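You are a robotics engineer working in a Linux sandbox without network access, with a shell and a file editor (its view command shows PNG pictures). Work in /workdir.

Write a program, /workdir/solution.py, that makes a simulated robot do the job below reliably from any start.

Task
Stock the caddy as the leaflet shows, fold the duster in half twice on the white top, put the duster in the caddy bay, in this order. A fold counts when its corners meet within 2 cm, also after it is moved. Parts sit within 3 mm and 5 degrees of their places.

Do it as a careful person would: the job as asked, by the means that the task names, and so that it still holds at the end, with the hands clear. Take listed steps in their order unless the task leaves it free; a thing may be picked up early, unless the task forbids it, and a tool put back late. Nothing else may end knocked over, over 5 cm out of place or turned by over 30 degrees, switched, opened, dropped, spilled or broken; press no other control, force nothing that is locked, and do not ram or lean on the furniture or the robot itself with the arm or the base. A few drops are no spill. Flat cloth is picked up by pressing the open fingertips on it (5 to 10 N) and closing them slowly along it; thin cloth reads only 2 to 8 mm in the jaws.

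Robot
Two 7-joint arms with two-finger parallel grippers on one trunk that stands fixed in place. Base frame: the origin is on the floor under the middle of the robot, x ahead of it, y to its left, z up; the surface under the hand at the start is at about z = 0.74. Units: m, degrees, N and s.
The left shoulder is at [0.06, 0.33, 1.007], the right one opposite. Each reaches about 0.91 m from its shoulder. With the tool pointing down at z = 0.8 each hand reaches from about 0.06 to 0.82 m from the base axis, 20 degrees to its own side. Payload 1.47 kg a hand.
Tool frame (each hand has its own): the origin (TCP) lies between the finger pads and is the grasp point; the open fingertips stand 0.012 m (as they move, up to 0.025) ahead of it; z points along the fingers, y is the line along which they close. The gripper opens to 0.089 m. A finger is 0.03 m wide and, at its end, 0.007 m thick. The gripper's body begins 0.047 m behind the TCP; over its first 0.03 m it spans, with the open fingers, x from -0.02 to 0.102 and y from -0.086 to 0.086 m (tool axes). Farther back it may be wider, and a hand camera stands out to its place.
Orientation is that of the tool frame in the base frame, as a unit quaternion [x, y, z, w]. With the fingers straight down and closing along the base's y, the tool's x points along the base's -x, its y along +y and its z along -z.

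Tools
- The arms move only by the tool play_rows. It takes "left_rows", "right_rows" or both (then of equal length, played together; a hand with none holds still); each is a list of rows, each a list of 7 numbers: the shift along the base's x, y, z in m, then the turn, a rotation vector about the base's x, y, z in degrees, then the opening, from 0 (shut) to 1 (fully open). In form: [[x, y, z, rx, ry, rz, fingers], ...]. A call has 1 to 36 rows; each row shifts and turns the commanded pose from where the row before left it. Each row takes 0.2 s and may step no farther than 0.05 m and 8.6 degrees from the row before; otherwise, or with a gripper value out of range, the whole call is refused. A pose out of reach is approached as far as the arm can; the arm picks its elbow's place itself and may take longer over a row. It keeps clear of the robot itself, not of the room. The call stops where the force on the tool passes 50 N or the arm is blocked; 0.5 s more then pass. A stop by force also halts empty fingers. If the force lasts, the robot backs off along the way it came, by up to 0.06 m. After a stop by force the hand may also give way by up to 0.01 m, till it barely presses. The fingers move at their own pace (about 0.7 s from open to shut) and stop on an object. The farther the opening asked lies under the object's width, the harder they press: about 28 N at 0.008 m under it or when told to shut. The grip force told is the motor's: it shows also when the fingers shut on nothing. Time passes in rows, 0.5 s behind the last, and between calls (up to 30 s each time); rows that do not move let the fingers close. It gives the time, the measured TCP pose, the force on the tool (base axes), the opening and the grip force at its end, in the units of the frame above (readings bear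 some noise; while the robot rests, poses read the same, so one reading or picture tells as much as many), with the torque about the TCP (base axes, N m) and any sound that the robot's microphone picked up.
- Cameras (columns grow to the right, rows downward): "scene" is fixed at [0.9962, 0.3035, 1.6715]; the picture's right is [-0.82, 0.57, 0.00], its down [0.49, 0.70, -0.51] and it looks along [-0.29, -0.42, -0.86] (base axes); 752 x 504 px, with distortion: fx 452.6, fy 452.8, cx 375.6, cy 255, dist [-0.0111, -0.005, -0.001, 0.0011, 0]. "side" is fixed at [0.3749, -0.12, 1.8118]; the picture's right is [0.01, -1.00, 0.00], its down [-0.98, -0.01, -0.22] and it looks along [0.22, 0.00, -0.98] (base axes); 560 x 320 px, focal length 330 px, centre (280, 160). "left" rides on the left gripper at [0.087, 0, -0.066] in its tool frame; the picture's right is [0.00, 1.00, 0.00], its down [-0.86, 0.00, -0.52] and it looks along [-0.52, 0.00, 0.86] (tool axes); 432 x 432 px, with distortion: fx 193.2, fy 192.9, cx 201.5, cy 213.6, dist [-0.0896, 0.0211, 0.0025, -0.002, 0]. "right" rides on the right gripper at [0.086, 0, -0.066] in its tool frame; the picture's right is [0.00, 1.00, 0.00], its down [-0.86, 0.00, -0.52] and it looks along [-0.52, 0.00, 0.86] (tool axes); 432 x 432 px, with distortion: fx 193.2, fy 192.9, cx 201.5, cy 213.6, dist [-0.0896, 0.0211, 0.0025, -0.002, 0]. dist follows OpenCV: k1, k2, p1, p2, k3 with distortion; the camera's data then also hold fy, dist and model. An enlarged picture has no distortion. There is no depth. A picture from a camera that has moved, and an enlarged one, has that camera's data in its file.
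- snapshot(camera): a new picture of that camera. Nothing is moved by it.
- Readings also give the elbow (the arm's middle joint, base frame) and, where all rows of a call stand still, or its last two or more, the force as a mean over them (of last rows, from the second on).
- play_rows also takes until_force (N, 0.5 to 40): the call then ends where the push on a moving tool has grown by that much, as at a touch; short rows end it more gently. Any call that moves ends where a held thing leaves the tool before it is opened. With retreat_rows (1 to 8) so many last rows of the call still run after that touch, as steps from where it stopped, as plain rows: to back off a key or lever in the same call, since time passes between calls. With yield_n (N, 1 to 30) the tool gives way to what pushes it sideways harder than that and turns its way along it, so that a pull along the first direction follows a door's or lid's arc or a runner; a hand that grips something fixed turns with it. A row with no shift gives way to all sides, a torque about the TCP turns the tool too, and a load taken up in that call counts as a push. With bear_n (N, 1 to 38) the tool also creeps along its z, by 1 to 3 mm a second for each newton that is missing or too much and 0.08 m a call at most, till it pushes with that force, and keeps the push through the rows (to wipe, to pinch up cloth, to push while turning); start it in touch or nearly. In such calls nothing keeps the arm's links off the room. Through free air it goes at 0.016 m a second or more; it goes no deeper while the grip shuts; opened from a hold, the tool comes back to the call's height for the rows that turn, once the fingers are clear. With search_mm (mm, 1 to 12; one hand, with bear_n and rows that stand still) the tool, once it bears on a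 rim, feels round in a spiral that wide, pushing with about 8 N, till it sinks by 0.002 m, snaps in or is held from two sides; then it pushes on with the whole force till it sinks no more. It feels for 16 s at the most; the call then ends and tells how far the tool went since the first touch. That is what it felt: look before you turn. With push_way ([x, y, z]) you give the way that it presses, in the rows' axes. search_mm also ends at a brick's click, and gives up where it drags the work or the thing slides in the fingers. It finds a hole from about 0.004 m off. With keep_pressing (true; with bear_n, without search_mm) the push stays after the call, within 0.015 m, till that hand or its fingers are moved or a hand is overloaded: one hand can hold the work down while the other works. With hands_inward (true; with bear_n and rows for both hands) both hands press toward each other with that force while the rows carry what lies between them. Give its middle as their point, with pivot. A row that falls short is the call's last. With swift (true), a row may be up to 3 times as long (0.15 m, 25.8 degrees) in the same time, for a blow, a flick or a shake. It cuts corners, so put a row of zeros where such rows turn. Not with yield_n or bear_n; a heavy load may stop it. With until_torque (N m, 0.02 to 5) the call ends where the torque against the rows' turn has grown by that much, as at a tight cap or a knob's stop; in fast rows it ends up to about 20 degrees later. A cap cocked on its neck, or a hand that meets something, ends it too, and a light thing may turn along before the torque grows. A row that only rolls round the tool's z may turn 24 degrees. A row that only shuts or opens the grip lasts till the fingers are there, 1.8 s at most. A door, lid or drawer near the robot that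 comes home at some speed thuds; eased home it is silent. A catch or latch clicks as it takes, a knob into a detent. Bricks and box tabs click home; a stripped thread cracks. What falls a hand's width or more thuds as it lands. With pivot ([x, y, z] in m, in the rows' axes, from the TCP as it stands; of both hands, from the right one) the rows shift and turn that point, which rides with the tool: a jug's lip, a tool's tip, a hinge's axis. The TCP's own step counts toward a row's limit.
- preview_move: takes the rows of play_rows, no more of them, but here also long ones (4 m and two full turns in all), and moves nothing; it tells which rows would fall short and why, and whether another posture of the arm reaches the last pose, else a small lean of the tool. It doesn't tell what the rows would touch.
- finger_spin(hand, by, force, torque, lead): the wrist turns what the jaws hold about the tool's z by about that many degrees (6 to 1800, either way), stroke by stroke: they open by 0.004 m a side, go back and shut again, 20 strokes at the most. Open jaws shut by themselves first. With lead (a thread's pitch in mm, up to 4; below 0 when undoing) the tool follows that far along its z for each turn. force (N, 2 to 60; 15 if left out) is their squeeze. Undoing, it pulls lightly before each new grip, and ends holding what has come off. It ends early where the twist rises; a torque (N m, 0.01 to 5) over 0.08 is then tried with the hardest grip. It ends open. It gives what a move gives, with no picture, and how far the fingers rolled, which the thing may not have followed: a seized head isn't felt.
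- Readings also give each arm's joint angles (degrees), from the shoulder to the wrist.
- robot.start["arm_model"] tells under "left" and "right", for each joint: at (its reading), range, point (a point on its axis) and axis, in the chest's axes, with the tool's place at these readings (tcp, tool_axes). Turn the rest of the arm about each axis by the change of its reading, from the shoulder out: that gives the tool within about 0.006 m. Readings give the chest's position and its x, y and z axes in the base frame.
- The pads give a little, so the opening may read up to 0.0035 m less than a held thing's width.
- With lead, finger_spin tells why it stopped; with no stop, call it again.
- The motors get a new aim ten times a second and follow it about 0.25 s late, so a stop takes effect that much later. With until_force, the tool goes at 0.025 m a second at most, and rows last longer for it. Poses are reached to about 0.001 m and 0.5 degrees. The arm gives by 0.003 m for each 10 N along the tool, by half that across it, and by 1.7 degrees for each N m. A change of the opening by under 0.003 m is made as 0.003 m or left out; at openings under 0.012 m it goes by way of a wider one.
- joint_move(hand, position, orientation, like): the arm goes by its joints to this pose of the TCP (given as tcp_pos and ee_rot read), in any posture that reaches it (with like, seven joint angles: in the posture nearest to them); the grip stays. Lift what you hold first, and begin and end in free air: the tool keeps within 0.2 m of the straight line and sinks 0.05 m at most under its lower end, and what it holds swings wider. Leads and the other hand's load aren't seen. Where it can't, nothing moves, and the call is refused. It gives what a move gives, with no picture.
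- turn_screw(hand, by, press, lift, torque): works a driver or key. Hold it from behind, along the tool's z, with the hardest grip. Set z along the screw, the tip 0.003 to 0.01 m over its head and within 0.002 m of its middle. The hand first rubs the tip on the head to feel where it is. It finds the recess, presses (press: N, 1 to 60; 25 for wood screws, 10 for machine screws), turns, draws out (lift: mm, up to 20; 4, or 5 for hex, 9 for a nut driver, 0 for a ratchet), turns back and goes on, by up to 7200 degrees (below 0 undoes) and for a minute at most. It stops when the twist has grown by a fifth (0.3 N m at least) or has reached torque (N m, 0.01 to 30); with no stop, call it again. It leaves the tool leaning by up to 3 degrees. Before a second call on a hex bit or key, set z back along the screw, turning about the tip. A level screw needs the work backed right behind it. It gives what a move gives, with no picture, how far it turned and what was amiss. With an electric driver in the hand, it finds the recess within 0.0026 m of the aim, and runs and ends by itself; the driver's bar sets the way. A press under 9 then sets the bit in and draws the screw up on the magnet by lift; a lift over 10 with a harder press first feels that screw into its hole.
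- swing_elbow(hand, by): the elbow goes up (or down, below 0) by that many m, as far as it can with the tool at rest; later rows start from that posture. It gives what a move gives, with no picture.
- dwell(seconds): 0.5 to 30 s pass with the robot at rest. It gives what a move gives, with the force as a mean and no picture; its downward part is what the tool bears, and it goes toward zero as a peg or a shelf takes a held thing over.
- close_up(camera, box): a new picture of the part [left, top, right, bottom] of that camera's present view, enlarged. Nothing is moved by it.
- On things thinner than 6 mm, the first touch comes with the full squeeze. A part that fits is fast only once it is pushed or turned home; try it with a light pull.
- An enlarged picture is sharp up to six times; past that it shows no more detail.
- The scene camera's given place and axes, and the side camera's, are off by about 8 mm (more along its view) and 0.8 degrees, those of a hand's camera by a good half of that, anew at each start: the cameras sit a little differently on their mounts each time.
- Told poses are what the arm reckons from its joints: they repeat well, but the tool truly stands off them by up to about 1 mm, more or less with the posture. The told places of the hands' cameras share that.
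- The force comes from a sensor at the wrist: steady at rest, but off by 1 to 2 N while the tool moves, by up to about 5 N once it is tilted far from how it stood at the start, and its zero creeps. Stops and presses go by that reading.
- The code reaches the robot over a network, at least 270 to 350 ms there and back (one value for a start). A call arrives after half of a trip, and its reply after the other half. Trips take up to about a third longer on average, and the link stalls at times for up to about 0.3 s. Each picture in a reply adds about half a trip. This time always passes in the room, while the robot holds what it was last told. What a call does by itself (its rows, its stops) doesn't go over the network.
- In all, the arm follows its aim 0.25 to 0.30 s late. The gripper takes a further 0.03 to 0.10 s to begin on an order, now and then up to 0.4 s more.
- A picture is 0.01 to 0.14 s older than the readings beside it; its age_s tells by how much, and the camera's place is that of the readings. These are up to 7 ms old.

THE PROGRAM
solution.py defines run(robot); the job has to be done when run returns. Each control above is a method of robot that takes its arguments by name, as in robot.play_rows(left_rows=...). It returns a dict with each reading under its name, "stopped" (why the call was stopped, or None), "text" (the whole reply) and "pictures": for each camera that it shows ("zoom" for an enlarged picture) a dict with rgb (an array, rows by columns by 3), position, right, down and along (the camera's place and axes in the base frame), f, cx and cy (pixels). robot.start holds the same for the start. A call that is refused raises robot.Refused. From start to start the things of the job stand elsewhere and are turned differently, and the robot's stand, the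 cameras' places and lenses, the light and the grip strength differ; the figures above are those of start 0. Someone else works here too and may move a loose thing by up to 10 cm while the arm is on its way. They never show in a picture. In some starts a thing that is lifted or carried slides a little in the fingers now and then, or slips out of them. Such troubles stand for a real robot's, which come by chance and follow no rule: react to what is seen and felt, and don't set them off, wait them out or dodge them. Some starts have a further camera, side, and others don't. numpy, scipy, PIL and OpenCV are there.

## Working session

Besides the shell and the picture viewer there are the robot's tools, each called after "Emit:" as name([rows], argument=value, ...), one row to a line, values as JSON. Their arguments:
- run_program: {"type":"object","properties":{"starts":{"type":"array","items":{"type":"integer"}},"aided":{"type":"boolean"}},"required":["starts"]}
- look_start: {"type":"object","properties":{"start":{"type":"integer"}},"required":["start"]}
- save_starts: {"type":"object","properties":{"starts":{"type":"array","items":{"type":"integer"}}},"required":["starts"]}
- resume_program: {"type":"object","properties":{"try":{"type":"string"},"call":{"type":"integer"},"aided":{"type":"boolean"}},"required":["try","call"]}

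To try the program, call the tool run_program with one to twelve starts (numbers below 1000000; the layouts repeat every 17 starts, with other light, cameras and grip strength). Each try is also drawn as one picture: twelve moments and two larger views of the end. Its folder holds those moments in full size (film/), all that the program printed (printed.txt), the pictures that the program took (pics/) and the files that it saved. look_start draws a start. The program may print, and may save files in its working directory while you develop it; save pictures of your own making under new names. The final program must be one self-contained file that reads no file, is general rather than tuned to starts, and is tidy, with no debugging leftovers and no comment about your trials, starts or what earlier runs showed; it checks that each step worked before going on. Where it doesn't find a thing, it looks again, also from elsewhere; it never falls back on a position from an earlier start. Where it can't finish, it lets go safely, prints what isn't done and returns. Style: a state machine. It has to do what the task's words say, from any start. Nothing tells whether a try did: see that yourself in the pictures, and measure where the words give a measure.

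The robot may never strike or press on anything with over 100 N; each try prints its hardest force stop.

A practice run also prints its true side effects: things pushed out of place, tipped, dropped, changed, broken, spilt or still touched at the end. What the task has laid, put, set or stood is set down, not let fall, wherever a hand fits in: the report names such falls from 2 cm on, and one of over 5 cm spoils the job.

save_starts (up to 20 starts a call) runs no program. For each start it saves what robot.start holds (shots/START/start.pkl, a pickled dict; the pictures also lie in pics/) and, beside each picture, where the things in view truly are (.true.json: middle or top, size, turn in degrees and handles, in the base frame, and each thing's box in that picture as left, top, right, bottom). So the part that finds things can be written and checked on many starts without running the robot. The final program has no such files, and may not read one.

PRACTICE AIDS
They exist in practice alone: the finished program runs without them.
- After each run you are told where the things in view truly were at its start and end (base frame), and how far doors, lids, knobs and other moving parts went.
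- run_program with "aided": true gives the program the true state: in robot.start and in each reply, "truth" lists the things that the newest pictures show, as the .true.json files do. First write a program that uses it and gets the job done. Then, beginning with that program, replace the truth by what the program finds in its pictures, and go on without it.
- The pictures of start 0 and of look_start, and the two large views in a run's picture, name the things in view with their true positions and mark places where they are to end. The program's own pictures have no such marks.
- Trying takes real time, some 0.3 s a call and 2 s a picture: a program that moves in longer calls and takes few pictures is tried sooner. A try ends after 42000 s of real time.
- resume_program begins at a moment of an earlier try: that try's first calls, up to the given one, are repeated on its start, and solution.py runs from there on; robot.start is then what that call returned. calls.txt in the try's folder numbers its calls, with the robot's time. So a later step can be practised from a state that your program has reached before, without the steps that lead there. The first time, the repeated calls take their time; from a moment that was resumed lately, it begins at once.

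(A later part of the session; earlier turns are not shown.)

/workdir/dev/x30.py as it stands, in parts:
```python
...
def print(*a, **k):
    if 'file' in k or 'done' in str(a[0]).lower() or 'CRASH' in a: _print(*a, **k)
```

View /workdir/runs/083_start122/film.png

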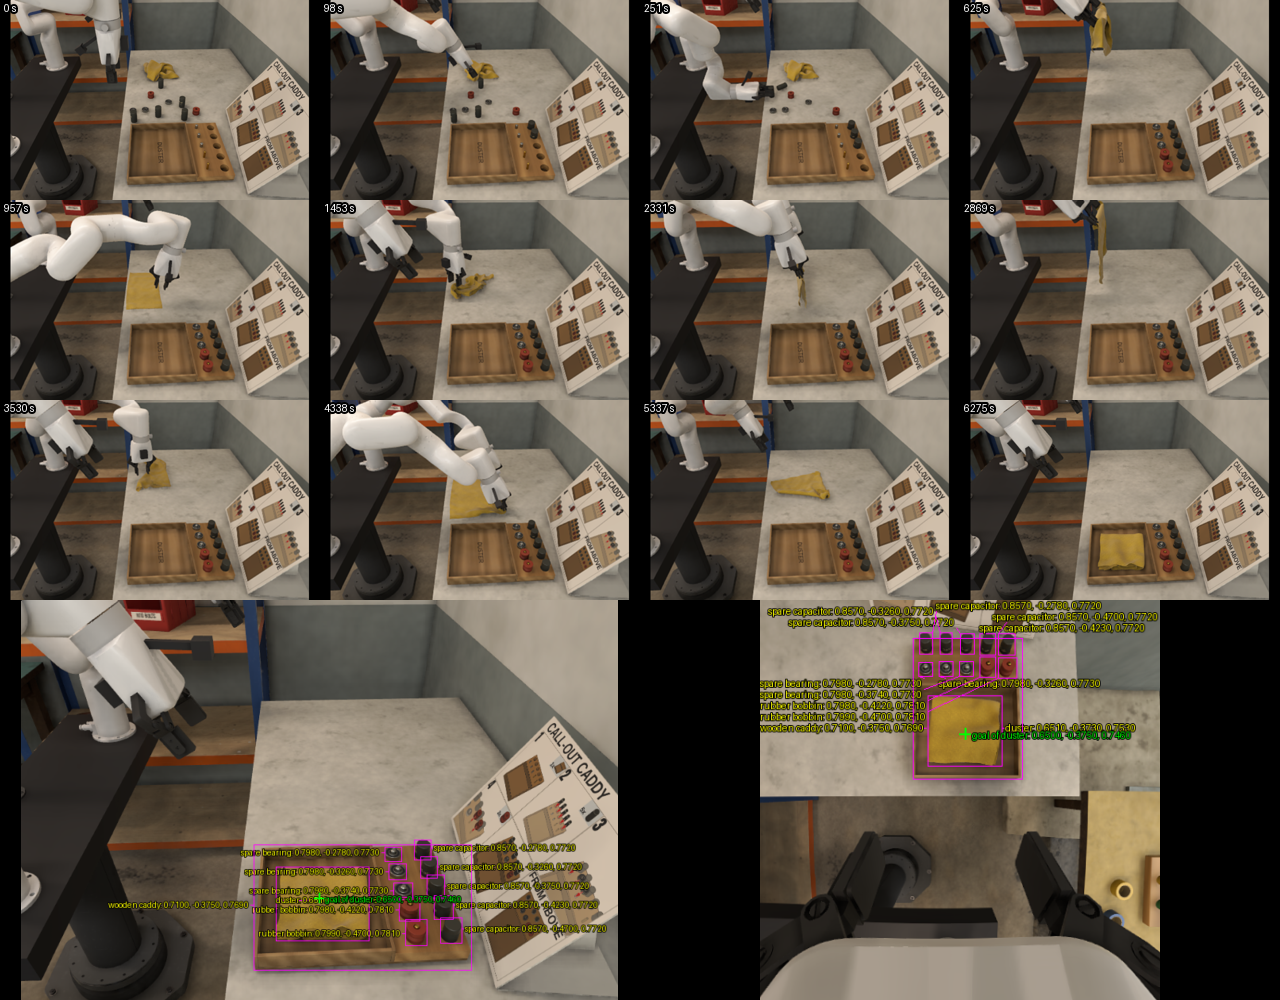

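```bash
cd /workdir; cat > dev/an6.py <<'E'
import sys,collections
def calls(run):
    L=[l.split() for l in open(f'/workdir/runs/{run}/calls.txt')]
    out=[];t=0
    for l in L:
        out.append((int(l[0]),float(l[1])-t,l[3],float(l[1]))); t=float(l[1])
    return out
S={'joint_move':'J','play_rows':'p','snapshot':'S','close_up':'Z','swing_elbow':'E'}
if __name__=='__main__':
    run=sys.argv[1]; a,b=int(sys.argv[2]),int(sys.argv[3])
    prev=''
    for n,d,name,t in calls(run):
        if not a<=n<=b: continue
        s=S[name]
        if s in 'SZ':
            print(('\n%d '%n if prev not in ('S','Z') and s=='S' else ' ')+s,end='')
        else: print(' %s%.1f'%('' if s=='p' else s,d),end='')
        prev=s
E
python3 dev/an6.py 083_start114 150 2000 | cut -c1-150
```

```text
 5.6 Z Z 1.8 1.7 2.5 2.6 1.5 1.3 2.9 Z 3.2 1.2 Z 3.4 1.9 5.3 Z Z 1.8 2.8 1.5 2.1 1.8 Z 2.6 Z 4.9 Z 3.0 Z J4.1 2.5
183 S 3.9 1.4 3.9 1.9 5.7 5.8 3.1 Z 2.8 2.1 J1.9 1.9 Z 1.8 Z 1.8 Z J3.3 J2.9 3.3
204 S 5.4 1.4 3.7 1.9 4.9 5.9 3.7 Z 6.3
214 S 3.9 1.5 3.5 1.9 1.6 1.9 2.8 5.0 4.8 3.3 2.1 J2.8 J3.7 3.9 Z 3.0 Z J3.6 J3.5 4.1
235 S 4.8 1.5 3.3 1.8 6.7 5.9 3.7 Z 3.6
245 S 4.0 1.4 3.3 1.9 2.3 3.3 2.4 3.5 4.6 7.1 2.3 J2.8 J2.6 3.2 Z 3.0 Z J3.7 J3.4 3.3
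266 S 4.0 1.4 3.3 1.9 4.5 6.0 3.0 Z 4.5
276 S 3.8 1.5 3.7 1.9 1.6 3.8 1.9 3.3 4.7 1.9 2.0 J2.0 J3.7 3.9 Z 3.2 Z J2.8 J2.7 4.3
297 S 4.9 1.5 8.1 1.8 4.9 5.9 3.9 Z 4.0
307 S 4.1 1.4 3.1 1.9 2.0 3.4 1.9 3.3 4.7 2.5 2.0 J2.0 J4.5 4.1 Z J2.1 3.0 4.1
326 S S 2.7 1.5 7.9 1.9 1.6 4.0 1.9 3.3 4.5 2.5 2.1 J3.5 J3.4 2.9 Z J2.1 3.3 4.1
346 S S 1.8 1.5 7.9 1.8 1.5 3.9 1.8 3.3 4.6 7.1 2.1 J3.5 J3.3 2.9 Z J2.1 4.1 4.1
366 S S 2.7 1.5 3.7 1.9 4.1 4.9 4.2 2.5 2.5 J3.1 J3.4 3.0 Z J3.8 4.5 Z J3.8 5.3 Z J4.4 3.3 2.9
390 S S 1.9 1.8 3.3 1.9 2.3 2.0 8.4 3.0 8.3 4.3 2.8 2.3 J3.5 J3.9 3.5 Z J2.3 5.1 Z J3.7 3.3 Z J3.3 4.2
416 S 4.8 1.5 7.9 1.9 4.6 6.0 3.0 Z 5.2
426 S 3.9 1.5 3.5 1.9 2.3 4.6 2.3 3.3 4.8 7.1 2.1 J1.9 J3.7 4.1 Z J2.2 3.8 3.9
445 S S 1.9 1.4 7.9 1.9 1.5 3.6 2.0 3.2 4.6 7.0 2.1 J3.5 J3.3 2.9 Z J2.2 3.4 4.2
465 S S 2.7 1.5 7.9 1.9 3.3 4.7 4.4 2.5 2.4 J3.2 J3.3 3.9 Z J3.7 4.4 Z J3.8 4.5 Z J4.3 3.9 2.9
489 S S 1.8 2.0 3.2 1.9 2.3 2.9 3.2 3.1 8.2 4.3 2.2 2.5 J3.4 J3.0 2.7 Z 2.7 Z J3.1 J2.1 3.9
512 S 3.9 1.5 7.9 1.9 6.7 6.0 2.9 Z 5.4
522 S 4.0 1.5 8.1 1.9 1.6 4.3 2.2 3.4 5.5 1.9 2.2 J2.0 J3.6 3.4 Z 2.3 Z J3.1 2.7 3.9
543 S S 4.9 1.5 8.3 1.8 2.4 3.8 2.0 3.3 4.7 3.7 2.1 J2.0 J2.2 3.9 Z 2.3 Z J3.0 J3.5 2.6
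565 S 3.9 1.5 7.8 2.0 5.9 5.8 2.9 Z 3.1 2.2 J2.2 1.1 Z 2.0 Z 2.1 Z J3.4 J3.0 3.3
586 S 4.5 1.4 3.1 1.9 6.7 5.9 2.9 Z 3.0
596 S 3.9 1.5 7.8 1.9 1.5 4.1 2.1 4.1 4.7 2.1 2.0 J3.0 J3.3 4.1 Z 2.6 Z J3.7 J3.6 2.6
617 S 4.8 1.5 7.8 1.9 5.7 5.9 3.7 Z 5.6
627 S 4.1 1.4 3.7 1.9 1.5 4.4 1.6 3.3 4.9 7.1 2.1 J2.7 J3.7 4.1 Z 3.1 Z J3.0 2.3 3.3
648 S S 4.7 1.5 7.9 1.9 1.6 3.4 1.8 3.4 4.9 2.4 2.1 J2.0 J3.2 4.1 Z J2.2 4.0 3.5
668 S S 2.0 1.5 3.3 1.9 1.5 3.0 1.9 3.3 4.5 3.3 2.2 J3.5 J3.3 2.9 Z J2.3 3.3 4.1
688 S S 2.7 1.5 7.7 1.9 3.3 4.7 4.3 2.5 2.4 J3.1 J3.3 3.1 Z J3.8 4.5 Z J3.8 4.6 Z J4.4 3.8 3.7
712 S S 2.7 1.9 3.3 1.9 2.3 2.1 12.3 3.0 8.1 4.3 1.8 2.3 J3.6 J3.1 2.7 Z 1.9 Z J3.1 J2.2 4.1
735 S 4.8 1.5 3.2 1.9 4.7 5.9 2.9 Z 2.9 2.0 J2.6 1.1 Z 1.9 Z 2.0 Z J3.4 J3.9 3.7
756 S 4.9 2.1 7.8 1.9 2.5 2.3 J2.5 J1.7 2.9
766 S 3.9 1.5 7.8 1.9 5.5 5.9 3.7 Z 2.9 2.1 J1.8 1.9 Z 2.0 Z 1.7 Z J3.4 J2.9 2.7
787 S 4.0 1.4 8.3 1.9 5.9 6.0 3.7 Z 4.5
797 S 4.0 1.4 3.7 2.7 1.6 3.9 1.9 3.3 4.7 6.7 2.2 J2.7 J3.4 3.2 Z 2.3 Z J3.0 2.2 2.4
818 S S 4.0 1.4 7.9 1.9 1.5 1.3 1.5 8.2 1.9 1.6 3.4 1.7 3.3 4.7 2.1 2.2 J2.5 J2.6 3.3 Z J2.2 3.2 3.4
843 S S 1.9 1.5 8.1 1.9 1.5 3.1 1.9 3.3 4.5 2.1 2.0 J3.6 J3.3 2.9 Z J2.4 3.2 4.2
863 S S 2.7 1.4 3.3 2.7 3.5 4.7 4.2 2.5 2.5 J3.1 J3.5 3.1 Z J3.8 4.5 Z J3.8 4.6 Z J4.4 3.8 3.7
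887 S S 2.6 1.9 3.1 1.8 2.3 2.1 3.7 2.9 2.1 J2.1 J3.0 1.7 2.0 J1.4 1.7 2.0 J1.4 3.2 Z 1.9 Z J3.0 J2.5 3.7
913 S 3.8 1.5 7.7 1.9 7.3 5.9 3.7 Z 2.8 2.1 J2.2 2.0 Z 2.7 Z J2.9 J2.7 3.5
932 S 4.8 2.0 3.3 1.8 7.1 2.1 J3.0 J1.7 3.3
942 S 3.9 1.5 3.3 1.9 6.8 5.9 3.1 Z 2.9 2.1 J2.2 1.9 Z 1.8 Z 2.1 Z J3.4 J3.0 3.4
963 S 4.5 1.4 3.7 1.9 6.9 5.9 3.7 Z 5.0
973 S 4.7 1.5 7.9 1.9 1.5 3.5 2.5 3.5 4.9 7.1 2.0 J2.1 J3.7 4.1 Z 3.3 Z J3.1 J3.0 2.7
994 S 3.8 1.5 3.9 1.9 2.6 2.1 J3.0 J2.6 3.5
1004 S 3.9 1.5 3.7 1.9 4.7 6.1 3.7 Z 2.9 2.1 J2.5 1.2 Z 3.2 Z J3.1 J3.5 4.1
1023 S 4.4 1.2 1.4 3.7 2.7 6.7 5.8 3.8 Z 2.9 2.2 J2.2 1.9 Z 1.9 Z 2.1 Z J3.6 J3.0 2.3
1045 S 4.5 1.5 3.8 1.9 6.1 5.8 3.7 Z 2.9 2.1 J1.9 2.0 Z 1.9 Z 2.0 Z J3.4 J3.1 4.1
1066 S 4.8 2.3 2.9 1.8 2.5 2.1 J3.6 J1.9 3.6
1076 S 4.8 1.5 3.3 1.9 5.4 5.9 2.9 Z 2.9 2.9 J2.5 1.1 Z 1.9 Z 3.7 Z 3.4 Z 5.1 Z J5.0 J3.4 3.3
1101 S 4.8 2.1 3.2 1.9 5.1 5.9 2.9 Z 4.3
1111 S 4.0 1.5 3.6 1.9 1.5 3.8 1.7 3.3 5.0 7.1 2.1 J2.0 J3.6 3.1 Z J2.3 3.5 3.2
1130 S S 1.9 1.5 3.5 1.8 1.5 3.5 1.9 3.3 4.5 2.1 2.0 J3.5 J3.3 2.9 Z J2.1 3.7 3.9
1150 S S 2.0 1.5 7.9 2.7 3.4 4.5 4.2 2.5 2.3 J3.1 J3.4 3.9 Z J3.8 4.5 Z J3.8 5.3 Z J4.4 3.2 3.3
1174 S S 2.0 1.5 7.7 1.9 1.5 3.1 2.0 3.3 4.8 2.5 2.2 J3.5 J4.5 3.0 Z J2.2 3.5 3.3
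1194 S S 1.9 1.5 3.5 1.9 3.3 4.5 4.2 2.5 2.4 J3.2 J3.3 4.0 Z J3.8 4.5 Z J3.8 5.3 Z J4.4 3.2 3.7
1218 S S 2.6 2.0 3.1 1.8 2.3 2.1 12.5 3.1 8.2 4.5 2.4 2.5 J3.6 J3.8 3.5 Z J2.4 5.1 Z J4.0 2.6 Z 2.8
1243 S 2.0 1.5 2.1 1.5 1.1 1.7 Z J2.8 1.5 J3.1 J3.0 2.1 1.9 1.3 1.3 1.4 1.3 7.7 4.3 4.9 E1.6 4.5 2.1 2.7 J3.6 J3.8 1.9 Z J2.5 4.5 Z J3.4 2.1 Z 3.4
1279 S 4.0 1.5 3.6 1.9 5.7 4.9 2.4 2.3 J2.1 3.9 Z 2.6 Z 3.0 Z 3.0 Z J5.3 4.9
1299 S 4.8 1.5 3.0 1.9 7.5 5.9 3.9 Z 3.3
1309 S 3.9 1.6 7.9 1.8 1.5 3.5 2.4 3.5 4.6 2.7 2.2 J1.9 J2.9 3.5 Z 3.4 Z J3.4 J3.2 3.4
1330 S 3.9 1.5 3.3 2.7 5.7 6.7 3.7 Z 3.9
1340 S 3.9 1.5 3.1 1.8 2.4 3.2 2.0 3.3 4.8 2.7 2.1 J2.8 J2.7 3.3 Z 2.4 Z J4.4 J2.8 3.3
1361 S 4.8 1.5 7.8 1.9 5.7 5.9 3.2 Z 3.6
1371 S 4.9 1.4 3.8 1.9 1.4 3.4 1.8 3.3 4.7 6.7 2.2 J2.8 J2.3 3.1 Z 3.1 Z J3.9 J3.4 3.7
1392 S 4.8 1.5 3.9 1.9 2.3 2.0 J2.5 J1.7 3.8
1402 S 3.9 1.5 3.5 1.9 6.9 5.8 3.7 Z 3.4
1412 S 4.7 1.6 7.9 1.9 1.6 4.2 1.6 4.1 4.9 2.5 2.1 J2.1 J2.3 3.1 Z 2.3 Z J3.0 2.4 2.3
1433 S S 4.0 1.5 7.9 1.8 1.5 3.3 1.7 3.3 4.9 7.0 2.1 J2.6 J2.5 3.1 Z J2.3 3.3 3.3
1453 S S 1.9 1.5 8.0 1.9 1.5 3.1 1.9 3.2 4.5 2.5 2.1 J3.5 J3.4 3.0 Z 2.4 Z J2.8 J2.6 3.8
1475 S 3.9 1.7 7.9 1.9 1.7 2.1 J3.5 J1.9 2.4
1485 S 3.9 1.6 7.8 1.9 5.9 6.1 3.7 Z 3.8
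1495 S 3.9 1.5 8.1 2.7 1.6 3.5 1.8 3.3 4.8 7.0 2.3 J2.0 J3.4 3.9 Z J2.1 3.9 3.5
1514 S S 1.9 1.4 12.5 1.9 1.5 3.4 1.9 3.3 4.5 2.5 2.1 J3.4 J3.4 2.9 Z J2.1 3.4 3.5
1534 S S 1.9 1.5 3.2 1.9 3.3 4.6 5.1 8.0 3.8 J3.2 J3.3 3.1 Z J3.1 4.5 Z J3.8 5.3 Z J4.3 3.3 3.7
1558 S S 2.6 1.9 3.2 1.9 2.3 2.1 3.0 3.9 8.1 4.3 3.4 2.1 J3.8 J3.6 3.5 Z 2.2 Z J3.0 J1.9 3.5
1581 S 3.9 1.5 7.9 1.9 6.9 5.9 2.9 Z 3.0
1591 S 3.9 1.5 7.7 2.7 1.4 3.3 2.1 3.3 5.0 2.5 2.1 J2.1 J3.4 4.1 Z 2.3 Z J3.5 J2.7 3.3
1612 S 4.7 1.8 7.9 1.9 5.7 6.0 2.9 Z 5.3
1622 S 4.0 1.4 3.9 1.9 1.5 3.8 1.8 3.4 4.6 7.5 2.1 J2.1 J3.7 3.0 Z J2.1 3.8 4.1
1641 S S 2.0 1.5 8.3 1.9 1.4 4.3 1.9 3.3 4.6 7.1 2.2 J3.4 J3.3 2.7 Z 3.1 Z J2.9 J3.3 2.6
1663 S 3.9 1.5 7.5 1.8 5.7 5.9 2.9 Z 3.1
1673 S 4.0 1.5 7.9 1.8 1.7 3.2 2.4 3.7 4.8 2.1 2.9 J2.0 J2.8 3.4 Z 3.3 Z J2.8 2.7 2.8
1694 S S 3.9 1.5 8.1 1.8 2.0 4.5 1.7 3.3 4.8 2.5 2.1 J3.3 J3.0 3.3 Z J2.2 4.1 3.6
1714 S S 1.8 1.5 7.9 1.9 1.4 3.3 1.9 3.3 5.3 7.1 2.2 J3.5 J3.3 2.9 Z J2.2 3.4 3.5
1734 S S 1.8 1.5 3.2 1.9 1.5 3.1 1.8 4.1 5.3 2.5 2.1 J3.5 J3.3 2.9 Z J2.2 4.1 3.5
1754 S S 2.0 1.5 3.9 1.9 3.3 4.7 4.5 2.0 2.8 J3.1 J3.3 3.9 Z J3.7 5.3 Z J3.8 5.4 Z J4.5 3.1 3.7
1778 S S 2.7 2.0 3.3 1.9 2.4 2.3 7.9 3.3 8.1 4.4 3.7 3.8 J3.6 J3.2 2.7 Z J2.4 5.1 Z J3.8 3.3 Z 2.8
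1803 S 1.8 1.5 2.1 2.3 1.1 1.8 Z J3.0 1.9 J3.0 J3.1 2.9 1.9 2.1 1.3 1.2 1.3 17.1 4.3 4.9 E1.5 5.3 2.9 2.7 J3.5 J3.6 1.7 Z J2.5 4.5 Z J3.3 1.7 2.1 J1.7
```

```bash
cd /workdir; cat dev/dbg.py | head -50; ls runs/079*/ | head -12; grep -l -i -E "force on the tool|passed 50|force stop" runs/*/*.txt 2>/dev/null | head -20
```

```text
import pickle, os, traceback, time
np.set_printoptions(precision=4, suppress=True, linewidth=250)
T0 = time.time()
Rig.force = lambda self, side: np.array(self.state[side + "_force"], float)
LOG = open('log.txt', 'a')
DBG = dict(pic=0, call=0, truth=None, rig=None)
def note(*a):
    print('  #', *[round(float(x), 4) if isinstance(x, (float, np.floating)) else x for x in a], file=LOG, flush=True)
def duster():
    for t in DBG['truth'] or []:
        if t['name'] == 'duster':
            return t
_call, _look = Rig.call, Rig.look
def call(self, name, **kw):
    DBG['rig'] = self
    try:
        r = _call(self, name, **kw)
    except Exception as e:
        print('REFUSED', name, e, file=LOG, flush=True); DBG['call'] += 1
        raise
    DBG['call'] += 1
    if r.get('truth'): DBG['truth'] = r['truth']
    if r.get('pictures'):
        DBG['pic'] = DBG['call']
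        p = dict(list(r['pictures'].values())[0]); os.makedirs('c', exist_ok=True)
        cv2.imwrite('c/%03d.png' % DBG['pic'], p.pop('rgb')[:, :, ::-1], [cv2.IMWRITE_PNG_COMPRESSION, 1]); pickle.dump(p, open('c/%03d.pkl' % DBG['pic'], 'wb'))
    else:
        s = self.state
        hs = [h for h in SIDES if h + '_rows' in kw or kw.get('hand') == h] or SIDES
        ex = [l[:170] for l in r['text'].split('\n') if not l.startswith(('time_s', 'left_', 'right_', 'chest', 'stops so far')) and 'joints allow' not in l and 'changed by as much' not in l]
        print(DBG['call'], name[:5], 't%s/%.0f' % (s['time_s'], time.time() - T0), *['|%s%s F%s g%.1f/%.0f J%s' % (h[0], self.pos(h), self.force(h), 1e3 * self.gap(h), s[h + '_grasp_force'], np.round(s[h + '_joint angles']).astype(int).tolist()) for h in hs], 'TOUCH' if 'changed by as much' in r['text'] else '', ex or '', file=LOG, flush=True)
    return r
def look(self, side, at=None):
    v = _look(self, side, at)
    pickle.dump(dict(gap=v.gap, white=v.white, mount=self.mount[side], side=side, truth=DBG['truth'], state={k: x for k, x in self.state.items() if k not in ('pictures', 'arm_model', 'text')}), open('c/m%03d.pkl' % DBG['pic'], 'wb'))
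    d = duster()
    print(DBG['call'], 'pic', side, (d['own_corners'], d['lies_open']) if d and DBG.get('cloth') else '', file=LOG, flush=True)
    return v
Rig.call, Rig.look = call, look
def scene(rig, cam='scene', box=None):
    rig.call('close_up', camera=cam, box=box) if box else rig.call('snapshot', camera=cam)
    d = duster()
    print(DBG['call'], 'pic', cam, (d['own_corners'], d['lies_open']) if d else '', file=LOG, flush=True)
runs/079_start66/:
c
calls.txt
film.png
log.txt
printed.txt
solution.py
start.pkl

runs/079_start67/:
c
calls.txt
runs/003_start7/printed.txt
runs/009_start6/log.txt
runs/041_start7/log.txt
runs/045_start30/log.txt
runs/045_start38/log.txt
```

```bash
cd /workdir; python3 dev/an6.py 083_start122 200 2400 | cut -c1-170
```

```text
 Z 1.9 1.6 2.5 1.3 2.5 1.9 1.3 3.1 Z 2.4 1.1 Z 3.9 2.4 3.9 Z Z 1.8 2.2 1.5 2.1 2.9 Z 3.3 1.0 Z 3.6 2.2 3.8 Z Z 1.8 2.3 1.4 1.4 3.0 Z 2.3 1.2 Z 3.6 2.3 4.8 Z Z 1.8 2.3 1.5
289 S 4.0 1.6 3.3 1.9 6.4 5.9 2.9 Z 3.0 2.2 J1.9 1.1 Z 2.0 Z 1.8 Z J3.4 J2.9 3.0
310 S 3.8 2.0 3.2 1.9 5.3 6.1 3.0 Z 3.1
320 S 3.9 1.5 3.2 2.7 1.6 4.0 2.2 4.1 5.7 7.0 2.0 J2.2 J3.3 4.1 Z 2.2 Z J2.8 J3.5 2.8
341 S 3.9 1.5 3.7 1.8 5.7 6.0 3.6 Z 2.8 2.0 J1.9 1.9 Z 1.9 Z 2.4 Z J3.2 J3.5 3.3
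362 S 4.6 2.0 7.9 1.9 5.0 5.9 3.6 Z 2.8 2.0 J2.7 1.2 Z 2.1 Z 2.7 Z J3.3 J2.9 3.5
383 S 4.8 2.0 3.4 1.9 5.6 5.9 2.8 Z 4.2
393 S 3.9 1.4 3.5 2.7 1.5 1.5 1.5 3.4 1.9 1.7 3.4 2.3 3.2 5.0 3.5 2.2 J2.0 J3.6 3.2 Z J2.1 3.0 3.9
417 S S 1.9 1.4 7.9 1.8 1.7 3.2 1.9 3.3 4.6 2.9 2.1 J3.5 J3.3 2.9 Z J2.1 3.6 3.3
437 S S 2.1 1.4 12.5 1.9 3.2 4.8 4.4 2.5 2.2 J3.4 J3.3 3.2 Z J3.1 4.4 Z J3.7 4.7 Z J4.3 3.9 3.6
461 S S 2.7 1.8 7.9 1.9 2.3 2.1 7.9 4.0 8.2 4.5 3.5 2.3 J3.5 J3.8 2.6 Z J2.5 4.4 Z J3.9 3.2 Z 3.2
486 S 1.8 1.5 2.0 1.7 1.0 2.5 Z J2.8 1.6 J3.0 J3.2 2.3 1.9 1.4 1.2 1.6 2.0 1.7 2.1 J4.1 1.6 2.1 J3.4 2.7 Z J2.5 J2.2 2.0 J3.1 J3.1 2.3 2.6 1.4 1.3 1.5 2.1 1.7 2.2 J3.5 1.
536 S 3.9 1.6 3.4 1.8 3.4 2.2 J3.6 J1.7 3.2
546 S 3.9 2.2 8.0 1.9 5.5 5.9 3.7 Z 2.9 2.1 J2.7 1.9 Z 1.9 Z 1.9 Z J4.3 J3.0 2.4
567 S 3.9 2.3 3.2 1.9 6.1 6.0 3.6 Z 3.5
577 S 4.7 1.5 3.7 1.9 1.7 3.5 2.5 3.4 4.9 2.6 2.1 J2.0 J2.5 4.2 Z 3.3 Z J3.6 J3.8 3.7
598 S 4.8 1.5 7.8 1.9 6.0 5.9 3.7 Z 4.4
608 S 4.0 1.8 3.7 1.8 2.3 3.4 2.5 3.5 5.0 2.5 2.1 J2.1 6.1 4.9 7.1 2.0 J2.3 3.4 Z 2.9 Z J3.1 J3.4 2.9
633 S 3.9 1.4 7.9 1.9 5.4 6.7 3.0 Z 3.7 2.2 J2.0 1.0 Z 2.0 Z 2.0 Z J3.7 J3.1 2.8
654 S 4.4 1.5 3.3 1.9 5.5 5.8 3.7 Z 2.9 2.1 J1.9 2.0 Z 2.1 Z J3.1 J3.0 3.6
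673 S 5.3 1.5 3.0 1.9 5.0 5.9 3.1 Z 2.8 2.3 J1.7 1.1 Z 1.9 Z 2.4 Z J3.4 J3.7 2.9
694 S 3.9 2.3 8.0 1.8 5.9 5.9 3.7 Z 4.8
704 S 3.9 1.5 7.9 1.8 1.7 3.5 2.5 3.3 5.4 3.3 2.0 J2.0 J3.6 4.2 Z J2.1 3.7 3.7
723 S S 2.6 1.5 3.5 1.9 1.5 3.6 1.9 3.3 4.4 6.8 2.2 J3.5 J3.3 2.9 Z 2.2 Z J3.1 J2.6 3.0
745 S 4.8 1.4 3.3 1.8 5.7 5.9 3.7 Z 3.0
755 S 4.7 1.5 7.9 1.9 1.5 3.5 2.2 3.5 4.7 2.2 2.2 J2.8 J3.3 4.0 Z 3.1 Z J3.7 J3.9 2.9
776 S 4.6 1.5 3.5 1.9 5.8 6.0 3.6 Z 3.2
786 S 4.7 1.5 7.9 1.9 1.5 3.3 1.9 3.3 4.7 2.5 2.3 J2.2 J2.5 3.1 Z J2.3 3.7 3.7
805 S S 1.9 1.5 7.8 2.0 1.6 3.8 1.7 3.2 4.5 2.2 2.3 J3.5 J3.3 2.7 Z 3.1 Z J3.1 J2.5 4.3
827 S 4.8 1.4 7.9 1.9 4.7 5.8 3.7 Z 2.8
837 S 4.7 1.5 8.1 1.8 1.5 3.2 2.2 3.4 5.0 2.5 2.0 J2.7 J3.3 4.3 Z 3.1 Z J2.8 J3.9 3.2
858 S 4.0 1.4 7.9 1.9 5.6 5.9 3.0 Z 3.1
868 S 4.0 1.4 8.1 1.9 1.5 4.0 2.4 4.1 5.0 2.1 2.1 J2.0 J3.5 4.1 Z 3.0 Z J3.5 J2.8 2.8
889 S 3.9 1.5 5.3 1.9 5.7 5.9 3.0 Z 3.1
899 S 4.8 1.5 2.6 1.9 1.6 1.3 1.4 8.3 1.9 1.6 4.0 2.6 3.5 4.8 2.5 2.8 J2.8 J2.6 3.3 Z J2.1 3.7 4.5
923 S S 2.0 1.6 3.2 2.7 1.6 3.3 1.9 3.2 4.5 2.5 2.0 J3.4 J3.3 3.3 Z J2.2 3.2 3.4
943 S S 1.9 1.5 3.3 1.8 3.3 4.7 4.3 2.5 2.1 J3.1 J3.4 3.1 Z J3.0 4.5 Z J3.7 4.5 Z J4.4 3.8 3.0
967 S S 1.9 1.7 3.2 1.9 2.3 2.1 13.3 2.7 2.1 J2.2 J3.1 1.7 2.0 J1.3 1.7 2.1 J1.3 3.1 Z 2.0 Z J3.2 J2.4 3.5
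993 S 4.0 1.5 5.1 1.9 7.2 2.0 J3.5 J1.8 2.7
1003 S 4.8 1.5 4.4 2.7 5.3 5.8 3.7 Z 2.9 2.2 J1.7 2.0 Z 1.9 Z 1.6 Z J3.5 J3.5 2.5
1024 S 3.9 1.4 3.7 1.9 6.0 5.8 3.8 Z 7.5 2.1 J1.6 2.0 Z 2.7 Z 1.9 Z J3.4 J3.8 2.9
1045 S 3.9 2.0 8.3 1.8 5.7 5.8 3.8 Z 2.9 2.1 J1.9 1.9 Z 1.9 Z 2.4 Z J3.5 J2.9 3.7
1066 S 5.3 1.5 7.9 1.8 7.1 2.0 J2.6 J1.8 3.7
1076 S 4.8 1.4 3.1 1.9 4.9 5.8 3.7 Z 3.1
1086 S 4.0 1.4 3.3 2.7 1.6 4.0 2.0 3.3 4.9 2.6 2.2 J2.1 J2.4 3.4 Z 2.3 Z J3.1 J2.8 3.7
1107 S 4.0 1.5 8.0 1.9 6.6 5.9 3.6 Z 3.8
1117 S 4.6 1.5 8.1 1.9 1.4 3.4 2.3 3.4 4.9 2.5 2.1 J2.1 J3.6 3.4 Z 3.0 Z J2.9 2.2 3.3
1138 S S 4.8 2.0 3.3 1.9 2.3 4.0 1.8 4.1 4.8 7.1 2.1 J2.7 J3.4 4.1 Z J2.2 3.5 4.1
1158 S S 2.6 1.4 7.9 1.8 1.5 3.0 1.9 3.4 4.4 2.7 2.2 J3.5 J3.4 3.7 Z J2.2 4.0 3.5
1178 S S 2.0 1.5 3.2 1.8 3.3 4.8 4.4 2.5 2.3 J3.1 J3.4 3.8 Z J3.1 4.4 Z J3.9 4.4 Z J5.1 3.8 3.8
1202 S S 2.7 1.6 3.4 1.9 2.2 2.2 12.2 4.1 8.0 4.3 2.3 2.3 J3.5 J2.9 2.8 Z J2.3 4.5 Z J3.9 3.2 Z J4.0 2.8
1228 S 3.9 1.6 8.4 1.8 6.1 5.9 3.1 Z 2.9 2.2 J2.1 1.0 Z 2.7 Z 1.9 Z J3.4 J2.8 3.4
1249 S 4.0 1.9 7.7 2.7 4.9 5.9 3.7 Z 3.8
1259 S 4.7 1.4 3.6 1.9 2.1 4.0 1.8 3.4 4.7 2.4 2.2 J2.8 J2.3 3.2 Z 3.0 Z J3.6 J3.8 2.3
1280 S 4.7 1.5 7.9 1.9 6.1 5.9 3.6 Z 5.3
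1290 S 4.0 1.4 3.4 1.9 1.9 4.1 2.3 3.2 4.7 1.8 2.1 J1.9 J3.7 3.5 Z 2.3 Z J3.9 J2.7 3.4
1311 S 4.8 1.5 3.3 1.9 5.5 5.8 3.7 Z 4.6
1321 S 4.8 1.5 3.3 1.8 1.5 3.6 2.0 3.2 4.8 3.0 2.1 J2.8 J3.6 3.3 Z 2.3 Z J3.6 J2.7 3.4
1342 S 3.8 1.5 8.1 1.9 2.5 2.2 J3.2 J2.5 3.6
1352 S 4.0 1.6 3.9 1.9 4.5 6.0 3.7 Z 2.9 2.1 J1.6 1.1 Z 2.7 Z 1.7 Z J3.3 J3.6 4.5
1373 S 4.4 1.5 7.9 1.9 2.5 2.1 J4.7 J1.9 3.7
1383 S 4.7 1.5 7.9 1.8 1.6 1.2 1.4 7.9 1.9 5.4 5.9 3.1 Z 2.9 2.2 J2.5 1.1 Z 1.9 Z 2.2 Z J3.4 J3.0 3.7
1409 S 4.7 2.0 3.8 1.9 5.9 5.9 3.6 Z 3.0 2.1 J1.9 1.9 Z 2.7 Z 2.5 Z J3.7 J3.6 3.4
1430 S 5.4 1.4 3.3 1.8 5.9 6.0 3.6 Z 3.0
1440 S 4.8 1.4 7.9 1.9 1.6 3.5 1.9 3.3 4.9 2.6 2.0 J2.0 J2.7 3.3 Z J2.1 3.6 3.1
1459 S S 1.9 1.5 7.8 1.9 1.5 3.5 1.9 3.2 4.5 7.1 2.1 J3.3 J3.2 2.9 Z J2.3 3.4 4.1
1479 S S 2.6 1.5 3.3 1.8 3.3 4.7 4.5 2.5 2.1 J3.1 J3.4 3.1 Z J3.1 4.5 Z J3.7 4.5 Z J4.3 3.9 2.8
1503 S S 1.9 2.0 7.9 1.9 2.3 2.8 7.9 3.1 8.0 4.3 1.8 2.3 J3.4 J3.1 3.6 Z 2.6 Z J2.8 J2.0 3.8
1526 S 4.5 2.2 3.3 1.9 2.7 2.0 J3.6 J1.8 3.2
1536 S 3.9 1.5 8.0 1.9 5.6 4.9 2.5 2.1 J2.9 3.9 Z 2.8 Z J3.7 3.8
1552 S 4.8 1.5 7.7 1.9 5.4 5.9 3.8 Z 2.9 2.0 J1.8 1.0 Z 1.9 Z 2.0 Z J3.2 J2.9 3.6
1573 S 4.0 2.0 3.3 1.9 6.5 6.0 2.9 Z 3.9
1583 S 3.9 1.5 7.8 1.9 2.3 3.3 2.8 3.4 4.9 6.6 2.1 J2.0 J4.6 4.0 Z 2.4 Z J3.0 2.1 3.0
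1604 S S 4.0 1.5 7.8 2.7 1.7 2.1 4.1 5.2 4.7 2.4 2.1 J2.7 J2.2 3.0 Z 2.3 Z J3.0 J2.8 4.0
1626 S 4.7 1.5 7.9 1.9 6.8 6.0 3.8 Z 2.9
1636 S 4.7 1.5 3.3 1.8 1.6 3.5 2.0 3.2 4.8 2.7 2.1 J2.8 J2.7 4.1 Z J2.2 2.8 4.7
1655 S S 2.8 1.5 7.9 1.9 1.4 3.5 1.9 3.5 4.6 3.1 2.1 J3.7 J3.4 3.2 Z J3.0 3.4 4.1
1675 S S 2.0 1.5 3.3 1.8 1.7 3.0 1.9 3.4 4.6 7.1 2.8 J3.4 J3.4 2.9 Z J2.2 3.2 4.1
1695 S S 2.6 1.4 3.7 1.9 3.3 4.6 4.5 2.0 2.5 J3.3 J3.4 3.8 Z J3.7 4.5 Z J3.9 5.3 Z J4.3 3.1 3.0
1719 S S 1.9 1.6 3.3 1.8 2.3 2.1 12.7 3.1 8.1 4.5 1.8 2.3 J3.7 J2.9 2.9 Z 1.9 Z J2.9 J2.9 3.9
1742 S 3.8 2.1 3.0 2.7 2.5 2.0 J4.2 J2.5 4.0
1752 S 4.8 1.9 3.4 1.8 6.5 6.0 3.8 Z 4.2 2.2 J2.0 1.2 Z 2.6 Z 1.8 Z J3.3 J3.4 2.3
1773 S 4.0 2.0 7.9 1.8 5.3 6.1 3.7 Z 3.7
1783 S 4.7 1.5 3.8 1.9 1.6 3.9 1.8 3.2 4.8 2.2 2.1 J1.9 J3.0 4.2 Z J2.3 3.6 3.3
1802 S S 2.6 1.5 8.0 1.8 1.6 3.4 2.1 3.2 4.6 7.1 2.0 J3.5 J3.2 2.8 Z J2.1 3.5 3.3
1822 S S 1.8 1.5 3.5 1.8 1.5 3.1 2.0 3.3 4.5 6.7 2.2 J3.4 J3.3 3.7 Z J2.1 3.4 3.4
1842 S S 2.6 1.6 3.2 1.9 3.3 4.8 4.4 2.4 2.3 J3.1 J3.3 3.0 Z J3.1 4.4 Z J3.8 4.5 Z J4.3 3.2 3.7
1866 S S 2.7 1.6 3.3 1.9 2.3 2.1 17.0 3.2 8.0 4.4 3.1 2.5 J3.4 J3.1 2.7 Z J2.3 4.4 Z J3.8 3.3 Z J4.1 3.9
1892 S 3.9 2.0 3.3 2.6 2.5 2.0 J2.2 J1.7 2.8
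1902 S 3.9 1.6 7.8 2.7 5.7 5.0 2.4 2.1 J3.1 3.9 Z 3.0 Z J4.6 3.9
1918 S 4.9 1.5 7.8 1.9 5.3 5.8 3.7 Z 3.0 2.0 J2.7 1.9 Z 2.0 Z 1.9 Z J4.0 J3.2 3.0
1939 S 3.9 2.0 7.9 1.8 6.3 6.0 2.9 Z 2.9 2.1 J2.1 1.1 Z 1.8 Z 1.8 Z J3.6 J2.9 2.9
1960 S 4.8 1.5 3.3 1.9 5.7 5.8 2.9 Z 2.9 2.0 J1.7 1.2 Z 2.8 Z J3.0 J3.6 3.0
1979 S 4.4 1.5 3.4 1.9 5.5 5.9 2.9 Z 2.9
1989 S 3.9 1.5 3.3 1.8 1.6 3.8 2.0 3.3 4.7 2.7 2.2 J2.1 J2.2 4.0 Z 2.4 Z J2.8 2.7 3.7
2010 S S 4.7 1.6 4.0 2.0 2.2 1.8 5.1 4.7 4.8 2.7 2.2 J2.8 J2.8 3.9 Z 3.0 Z J3.7 J3.5 2.6
2032 S 4.0 1.5 7.8 1.9 5.7 5.8 3.7 Z 3.1
2042 S 4.8 1.4 8.0 1.8 1.5 3.2 3.0 3.4 4.9 2.5 2.0 J2.1 J2.9 4.3 Z 3.0 Z J3.6 J3.8 2.5
2063 S 3.9 1.5 8.1 1.8 5.7 6.0 3.7 Z 5.2
2073 S 4.9 1.4 3.9 1.8 2.1 3.6 1.9 3.3 4.8 2.7 2.2 J2.9 J3.6 3.3 Z 3.1 Z J3.7 J3.4 3.6
2094 S 3.9 1.5 3.4 1.9 1.9 3.6 6.6 3.8 Z 3.0
2105 S 3.9 1.5 7.8 1.8 1.5 3.2 2.3 3.3 4.7 2.9 2.2 J2.8 J2.5 3.3 Z 3.3 Z J3.4 J3.0 3.9
2126 S 4.8 1.5 3.3 1.9 6.2 6.1 3.6 Z 2.7
2136 S 4.7 1.5 7.8 1.9 1.6 3.6 2.1 3.2 4.7 7.1 2.2 J2.1 J2.4 3.4 Z J2.2 3.0 3.7
2155 S S 1.7 1.5 7.9 1.9 1.4 3.5 1.9 3.3 4.6 2.5 2.1 J3.4 J3.3 3.0 Z J2.2 4.0 4.0
2175 S S 2.7 1.5 3.7 1.8 3.5 4.6 4.4 2.5 2.1 J3.4 J3.5 3.0 Z J3.7 4.5 Z J3.7 5.3 Z J4.3 3.1 3.7
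2199 S S 2.7 1.7 2.9 1.9 2.5 2.3 J2.2 J2.9 1.7 2.1 J1.5 1.6 2.1 J1.3 3.0 Z J2.1 3.3 3.4
2220 S S 1.9 2.0 3.4 1.9 1.5 3.2 2.3 3.3 4.5 7.5 2.1 J3.5 J3.5 2.8 Z J2.3 3.4 3.6
2240 S S 1.9 1.4 8.5 1.8 1.5 3.2 1.9 3.2 4.5 7.1 2.1 J3.4 J3.3 2.8 Z J2.3 4.0 3.6
2260 S S 1.9 1.5 3.2 1.9 3.3 4.7 4.4 2.5 2.3 J3.1 J3.4 3.1 Z J3.0 4.5 Z J3.7 4.6 Z J4.3 4.0 3.6
2284 S S 2.6 1.8 3.0 1.9 2.3 2.1 7.9 3.9 8.0 4.3 2.7 2.3 J3.5 J3.2 2.7 Z J2.4 4.9 Z J3.9 3.3 Z 3.0
2309 S 1.9 1.5 2.1 1.5 1.1 2.4 Z J2.8 1.6 J3.0 J3.1 2.9 1.8 1.5 1.3 1.6 2.0 1.6 2.1 J3.6 1.9 2.0 J4.3 2.7 Z J2.5 J2.3 1.6 J3.2 J3.1 2.1 2.7 1.3 1.3 2.0 2.1 17.2 4.4 4.9 E
```

```bash
cd /workdir; for f in runs/041_start7/log.txt runs/045_start30/log.txt runs/045_start38/log.txt; do echo == $f; grep -n -i -B3 -A1 -E "force on the tool|passed 50|force stop" $f | cut -c1-330 | head -14; done; cat runs/*/log.txt | grep -o "\['[^]]*\]" | sed -E 's/[0-9]+(\.[0-9]+)?/N/g' | cut -c1-110 | sort | uniq -c | sort -rn | head -30
```

```text
== runs/041_start7/log.txt
430-302 pic right 
431-  # outline 0.23 True [ 0.5556 -0.0232] TRUE [5, 11, 12, 14, 15, 16]
432-  # box [ 0.5548 -0.0211] 0.6222 [0.1627 0.1646] [0.166 0.17 ] 0.0197
433:303 joint t610.1/1303 |l[0.4873 0.1463 0.7611] F[ 0.   0.8 -0.7] g23.9/0 J[98, 66, -79, 144, 121, 73, 23]  ['stopped (left hand): the force on the tool passed its limit at 54 N (the readings are from after the stop); the commanded pose is now the measured one']
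434-304 joint t612.4/1305 |r[ 0.4583 -0.3302  1.0793] F[-0.3 -0.3  0. ] g88.9/0 J[7, -39, -6, 144, -6, 45, 4]  
== runs/045_start30/log.txt
403-267 play_ t540.6/721 |l[0.778  0.2854 0.7759] F[-1.8 -0.9  4.2] g3.5/28 J[155, -57, -143, 84, -57, 31, 37] |r[ 0.7771 -0.0388  0.7736] F[-0.1  1.1  0.4] g3.2/10 J[21, 62, 5, 62, -24, 35, 118]  ['hardest press of base, trunk or arm so far: 33 N']
404-268 play_ t544.0/733 |l[0.7788 0.2853 0.7777] F[-0.6 -0.2  0.3] g39.7/0 J[155, -57, -143, 83, -57, 31, 37] |r[ 0.7779 -0.0394  0.7745] F[ 0.3 -0.2  2.4] g40.5/0 J[21, 62, 5, 62, -24, 35, 118]  ['hardest press of base, trunk or arm so far: 33 N']
405-269 play_ t546.1/738 |l[0.7767 0.2861 0.8529] F[-0.8 -0.3  0.2] g39.7/0 J[151, -50, -136, 85, -53, 38, 34] |r[ 0.7771 -0.039   0.8524] F[ 0.3  0.  -0.3] g40.5/0 J[21, 55, 6, 62, -22, 42, 115]  ['hardest press of base, trunk or arm so far: 33 N']
406:270 joint t548.6/740 |l[0.6777 0.3538 1.0618] F[-1.5  1.1  0.3] g39.7/0 J[98, -45, -89, 107, -35, 39, 23]  ['the left forearm leant on something, up to 17 N', 'hardest press of base, trunk or arm so far: 33 N', 'stopped (left hand): the force on the tool passed its limit at 137 N (the readings are from after the stop); the c
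407-271 joint t552.0/742 |r[ 0.4603 -0.3312  1.0809] F[ 0.5 -0.1 -0.1] g40.5/0 J[7, -38, -5, 143, -6, 45, 4]  ['the left forearm leant on something, up to 9 N', 'hardest press of base, trunk or arm so far: 33 N']
--
430-  # tail [0.668 0.014] 0.3278 TRUE [84, 90, 151, 242, 268, 311] [[0.696, 0.023, 0.741], [0.644, 0.088, 0.75], [0.645, 0.33, 0.741], [0.555, 0.078, 0.741]]
431-287 play_ t596.1/832 |l[0.6467 0.341  0.78  ] F[-0.2 -0.7  0.1] g50.5/0 J[119, -75, -100, 104, -85, 69, 44]  ['the left forearm leant on something, up to 6 N', 'hardest press of base, trunk or arm so far: 33 N']
432-288 play_ t598.3/834 |l[0.6469 0.3421 0.8601] F[-0.1 -0.1 -0.1] g50.5/0 J[118, -70, -92, 103, -78, 76, 42]  ['hardest press of base, trunk or arm so far: 33 N']
433:289 joint t600.0/835 |l[0.6248 0.3628 0.9579] F[-0.9 -0.1  0.4] g50.5/0 J[104, -66, -81, 109, -69, 72, 38]  ['the left forearm leant on something, up to 50 N', 'hardest press of base, trunk or arm so far: 33 N', 'stopped (left hand): the force on the tool passed its limit at 68 N (the readings are from after the stop); the c
434-  # STATE OPEN_OUT 600.0
--
452-  # gaps [0.0067]
453-303 play_ t632.2/903 |l[0.6914 0.0489 0.7718] F[-0.1 -0.2  0.3] g45.9/0 J[174, -80, -107, 56, -72, 82, 92]  ['hardest press of base, trunk or arm so far: 33 N']
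== runs/045_start38/log.txt
579-  # caddy [ 0.8361 -0.3628  0.768 ] 3.6632 0.0
580-  # TROUBLE the caddy was no longer where it had been seen
581-396 play_ t687.7/780 |r[ 0.5724 -0.1789  0.854 ] F[0.3 0.6 0.1] g30.4/28 J[-24, 14, 34, 135, -50, 5, 40]  
582:397 play_ t689.5/785 |r[ 0.5741 -0.179   0.8032] F[-0.9  0.5  1.6] g29.9/28 J[-3, 22, 9, 128, -83, -2, 72]  ['stopped in row 4 (right hand): the force on the tool passed its limit at 52 N (the readings are from after the stop); the commanded pose is now the measured one']
583-  # STATE STOCK 689.5
    302 ['right hand out of reach, approached as far as the arm can: row N (row N: the arm is stretched; short by N m 
    107 ['the left forearm leant on something, up to N N']
     97 ['hardest press of base, trunk or arm so far: N N']
     79 ['right hand out of reach, approached as far as the arm can: row N (row N: joint N at its end (N is at the sho
     50 ['the left forearm leant on something, up to N N', 'hardest press of base, trunk or arm so far: N N']
     46 ['stopped in row N (right hand): the held thing left the tool; the commanded pose is now the measured one']
     43 ['stops so far: N']
     42 ['left hand out of reach, approached as far as the arm can: row N (row N: the arm is stretched; short by N m a
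     30 ['the left forearm leant on something, up to N N', 'hardest press of base, trunk or arm so far: N N', 'stopped
     29 ['the right tool went since the first touch: [-N, N, -N]
     25 ['left hand out of reach, approached as far as the arm can: row N (row N: joint N at its end (N is at the shou
     22 ['stops so far: N, the hardest at N N']
     19 ['right hand out of reach, approached as far as the arm can: row N']
     16 ['the right tool went since the first touch: [-N, -N, -N]
     13 ['right hand out of reach, approached as far as the arm can: row N (row N: the arm would meet the other arm; s
     13 ['left hand out of reach, approached as far as the arm can: row N (row N: the arm would meet the other arm; sh
      7 ['stopped in row N (left hand): the held thing left the tool; the commanded pose is now the measured one']
      6 ['the right tool went since the first touch: [N, -N, -N]
      6 ['the right tool went since the first touch: [-N, N, N]
      3 ['left hand out of reach, approached as far as the arm can: row N (row N: joint N, N at its end (N is at the s
      2 ['the right tool went since the first touch: [N, N, N]
      2 ['stops so far: N', 'stopped in row N (left hand): the arm was blocked (hand on the other arm); the commanded 
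      1 ['the right tool went since the first touch: [N, N, -N]
      1 ['the right tool went since the first touch: [-N, -N, N]
      1 ['the left forearm leant on something, up to N N', 'stopped in row N (left hand): the arm was blocked; the com
      1 ['the left forearm leant on something, up to N N', 'stopped (left hand): the arm was blocked; the commanded po
      1 ['the left forearm leant on something, up to N N', 'stopped (left hand): the arm was blocked (forearm on somet
      1 ['stops so far: N, the hardest at N N', 'stopped in row N (right hand): the force on the tool passed its limit
      1 ['stops so far: N', 'stopped in row N (left hand): the arm was blocked (arm near the other arm); the commanded
      1 ['stopped in row N (right hand): the force on the tool passed its limit at N N (the readings are from after th
```

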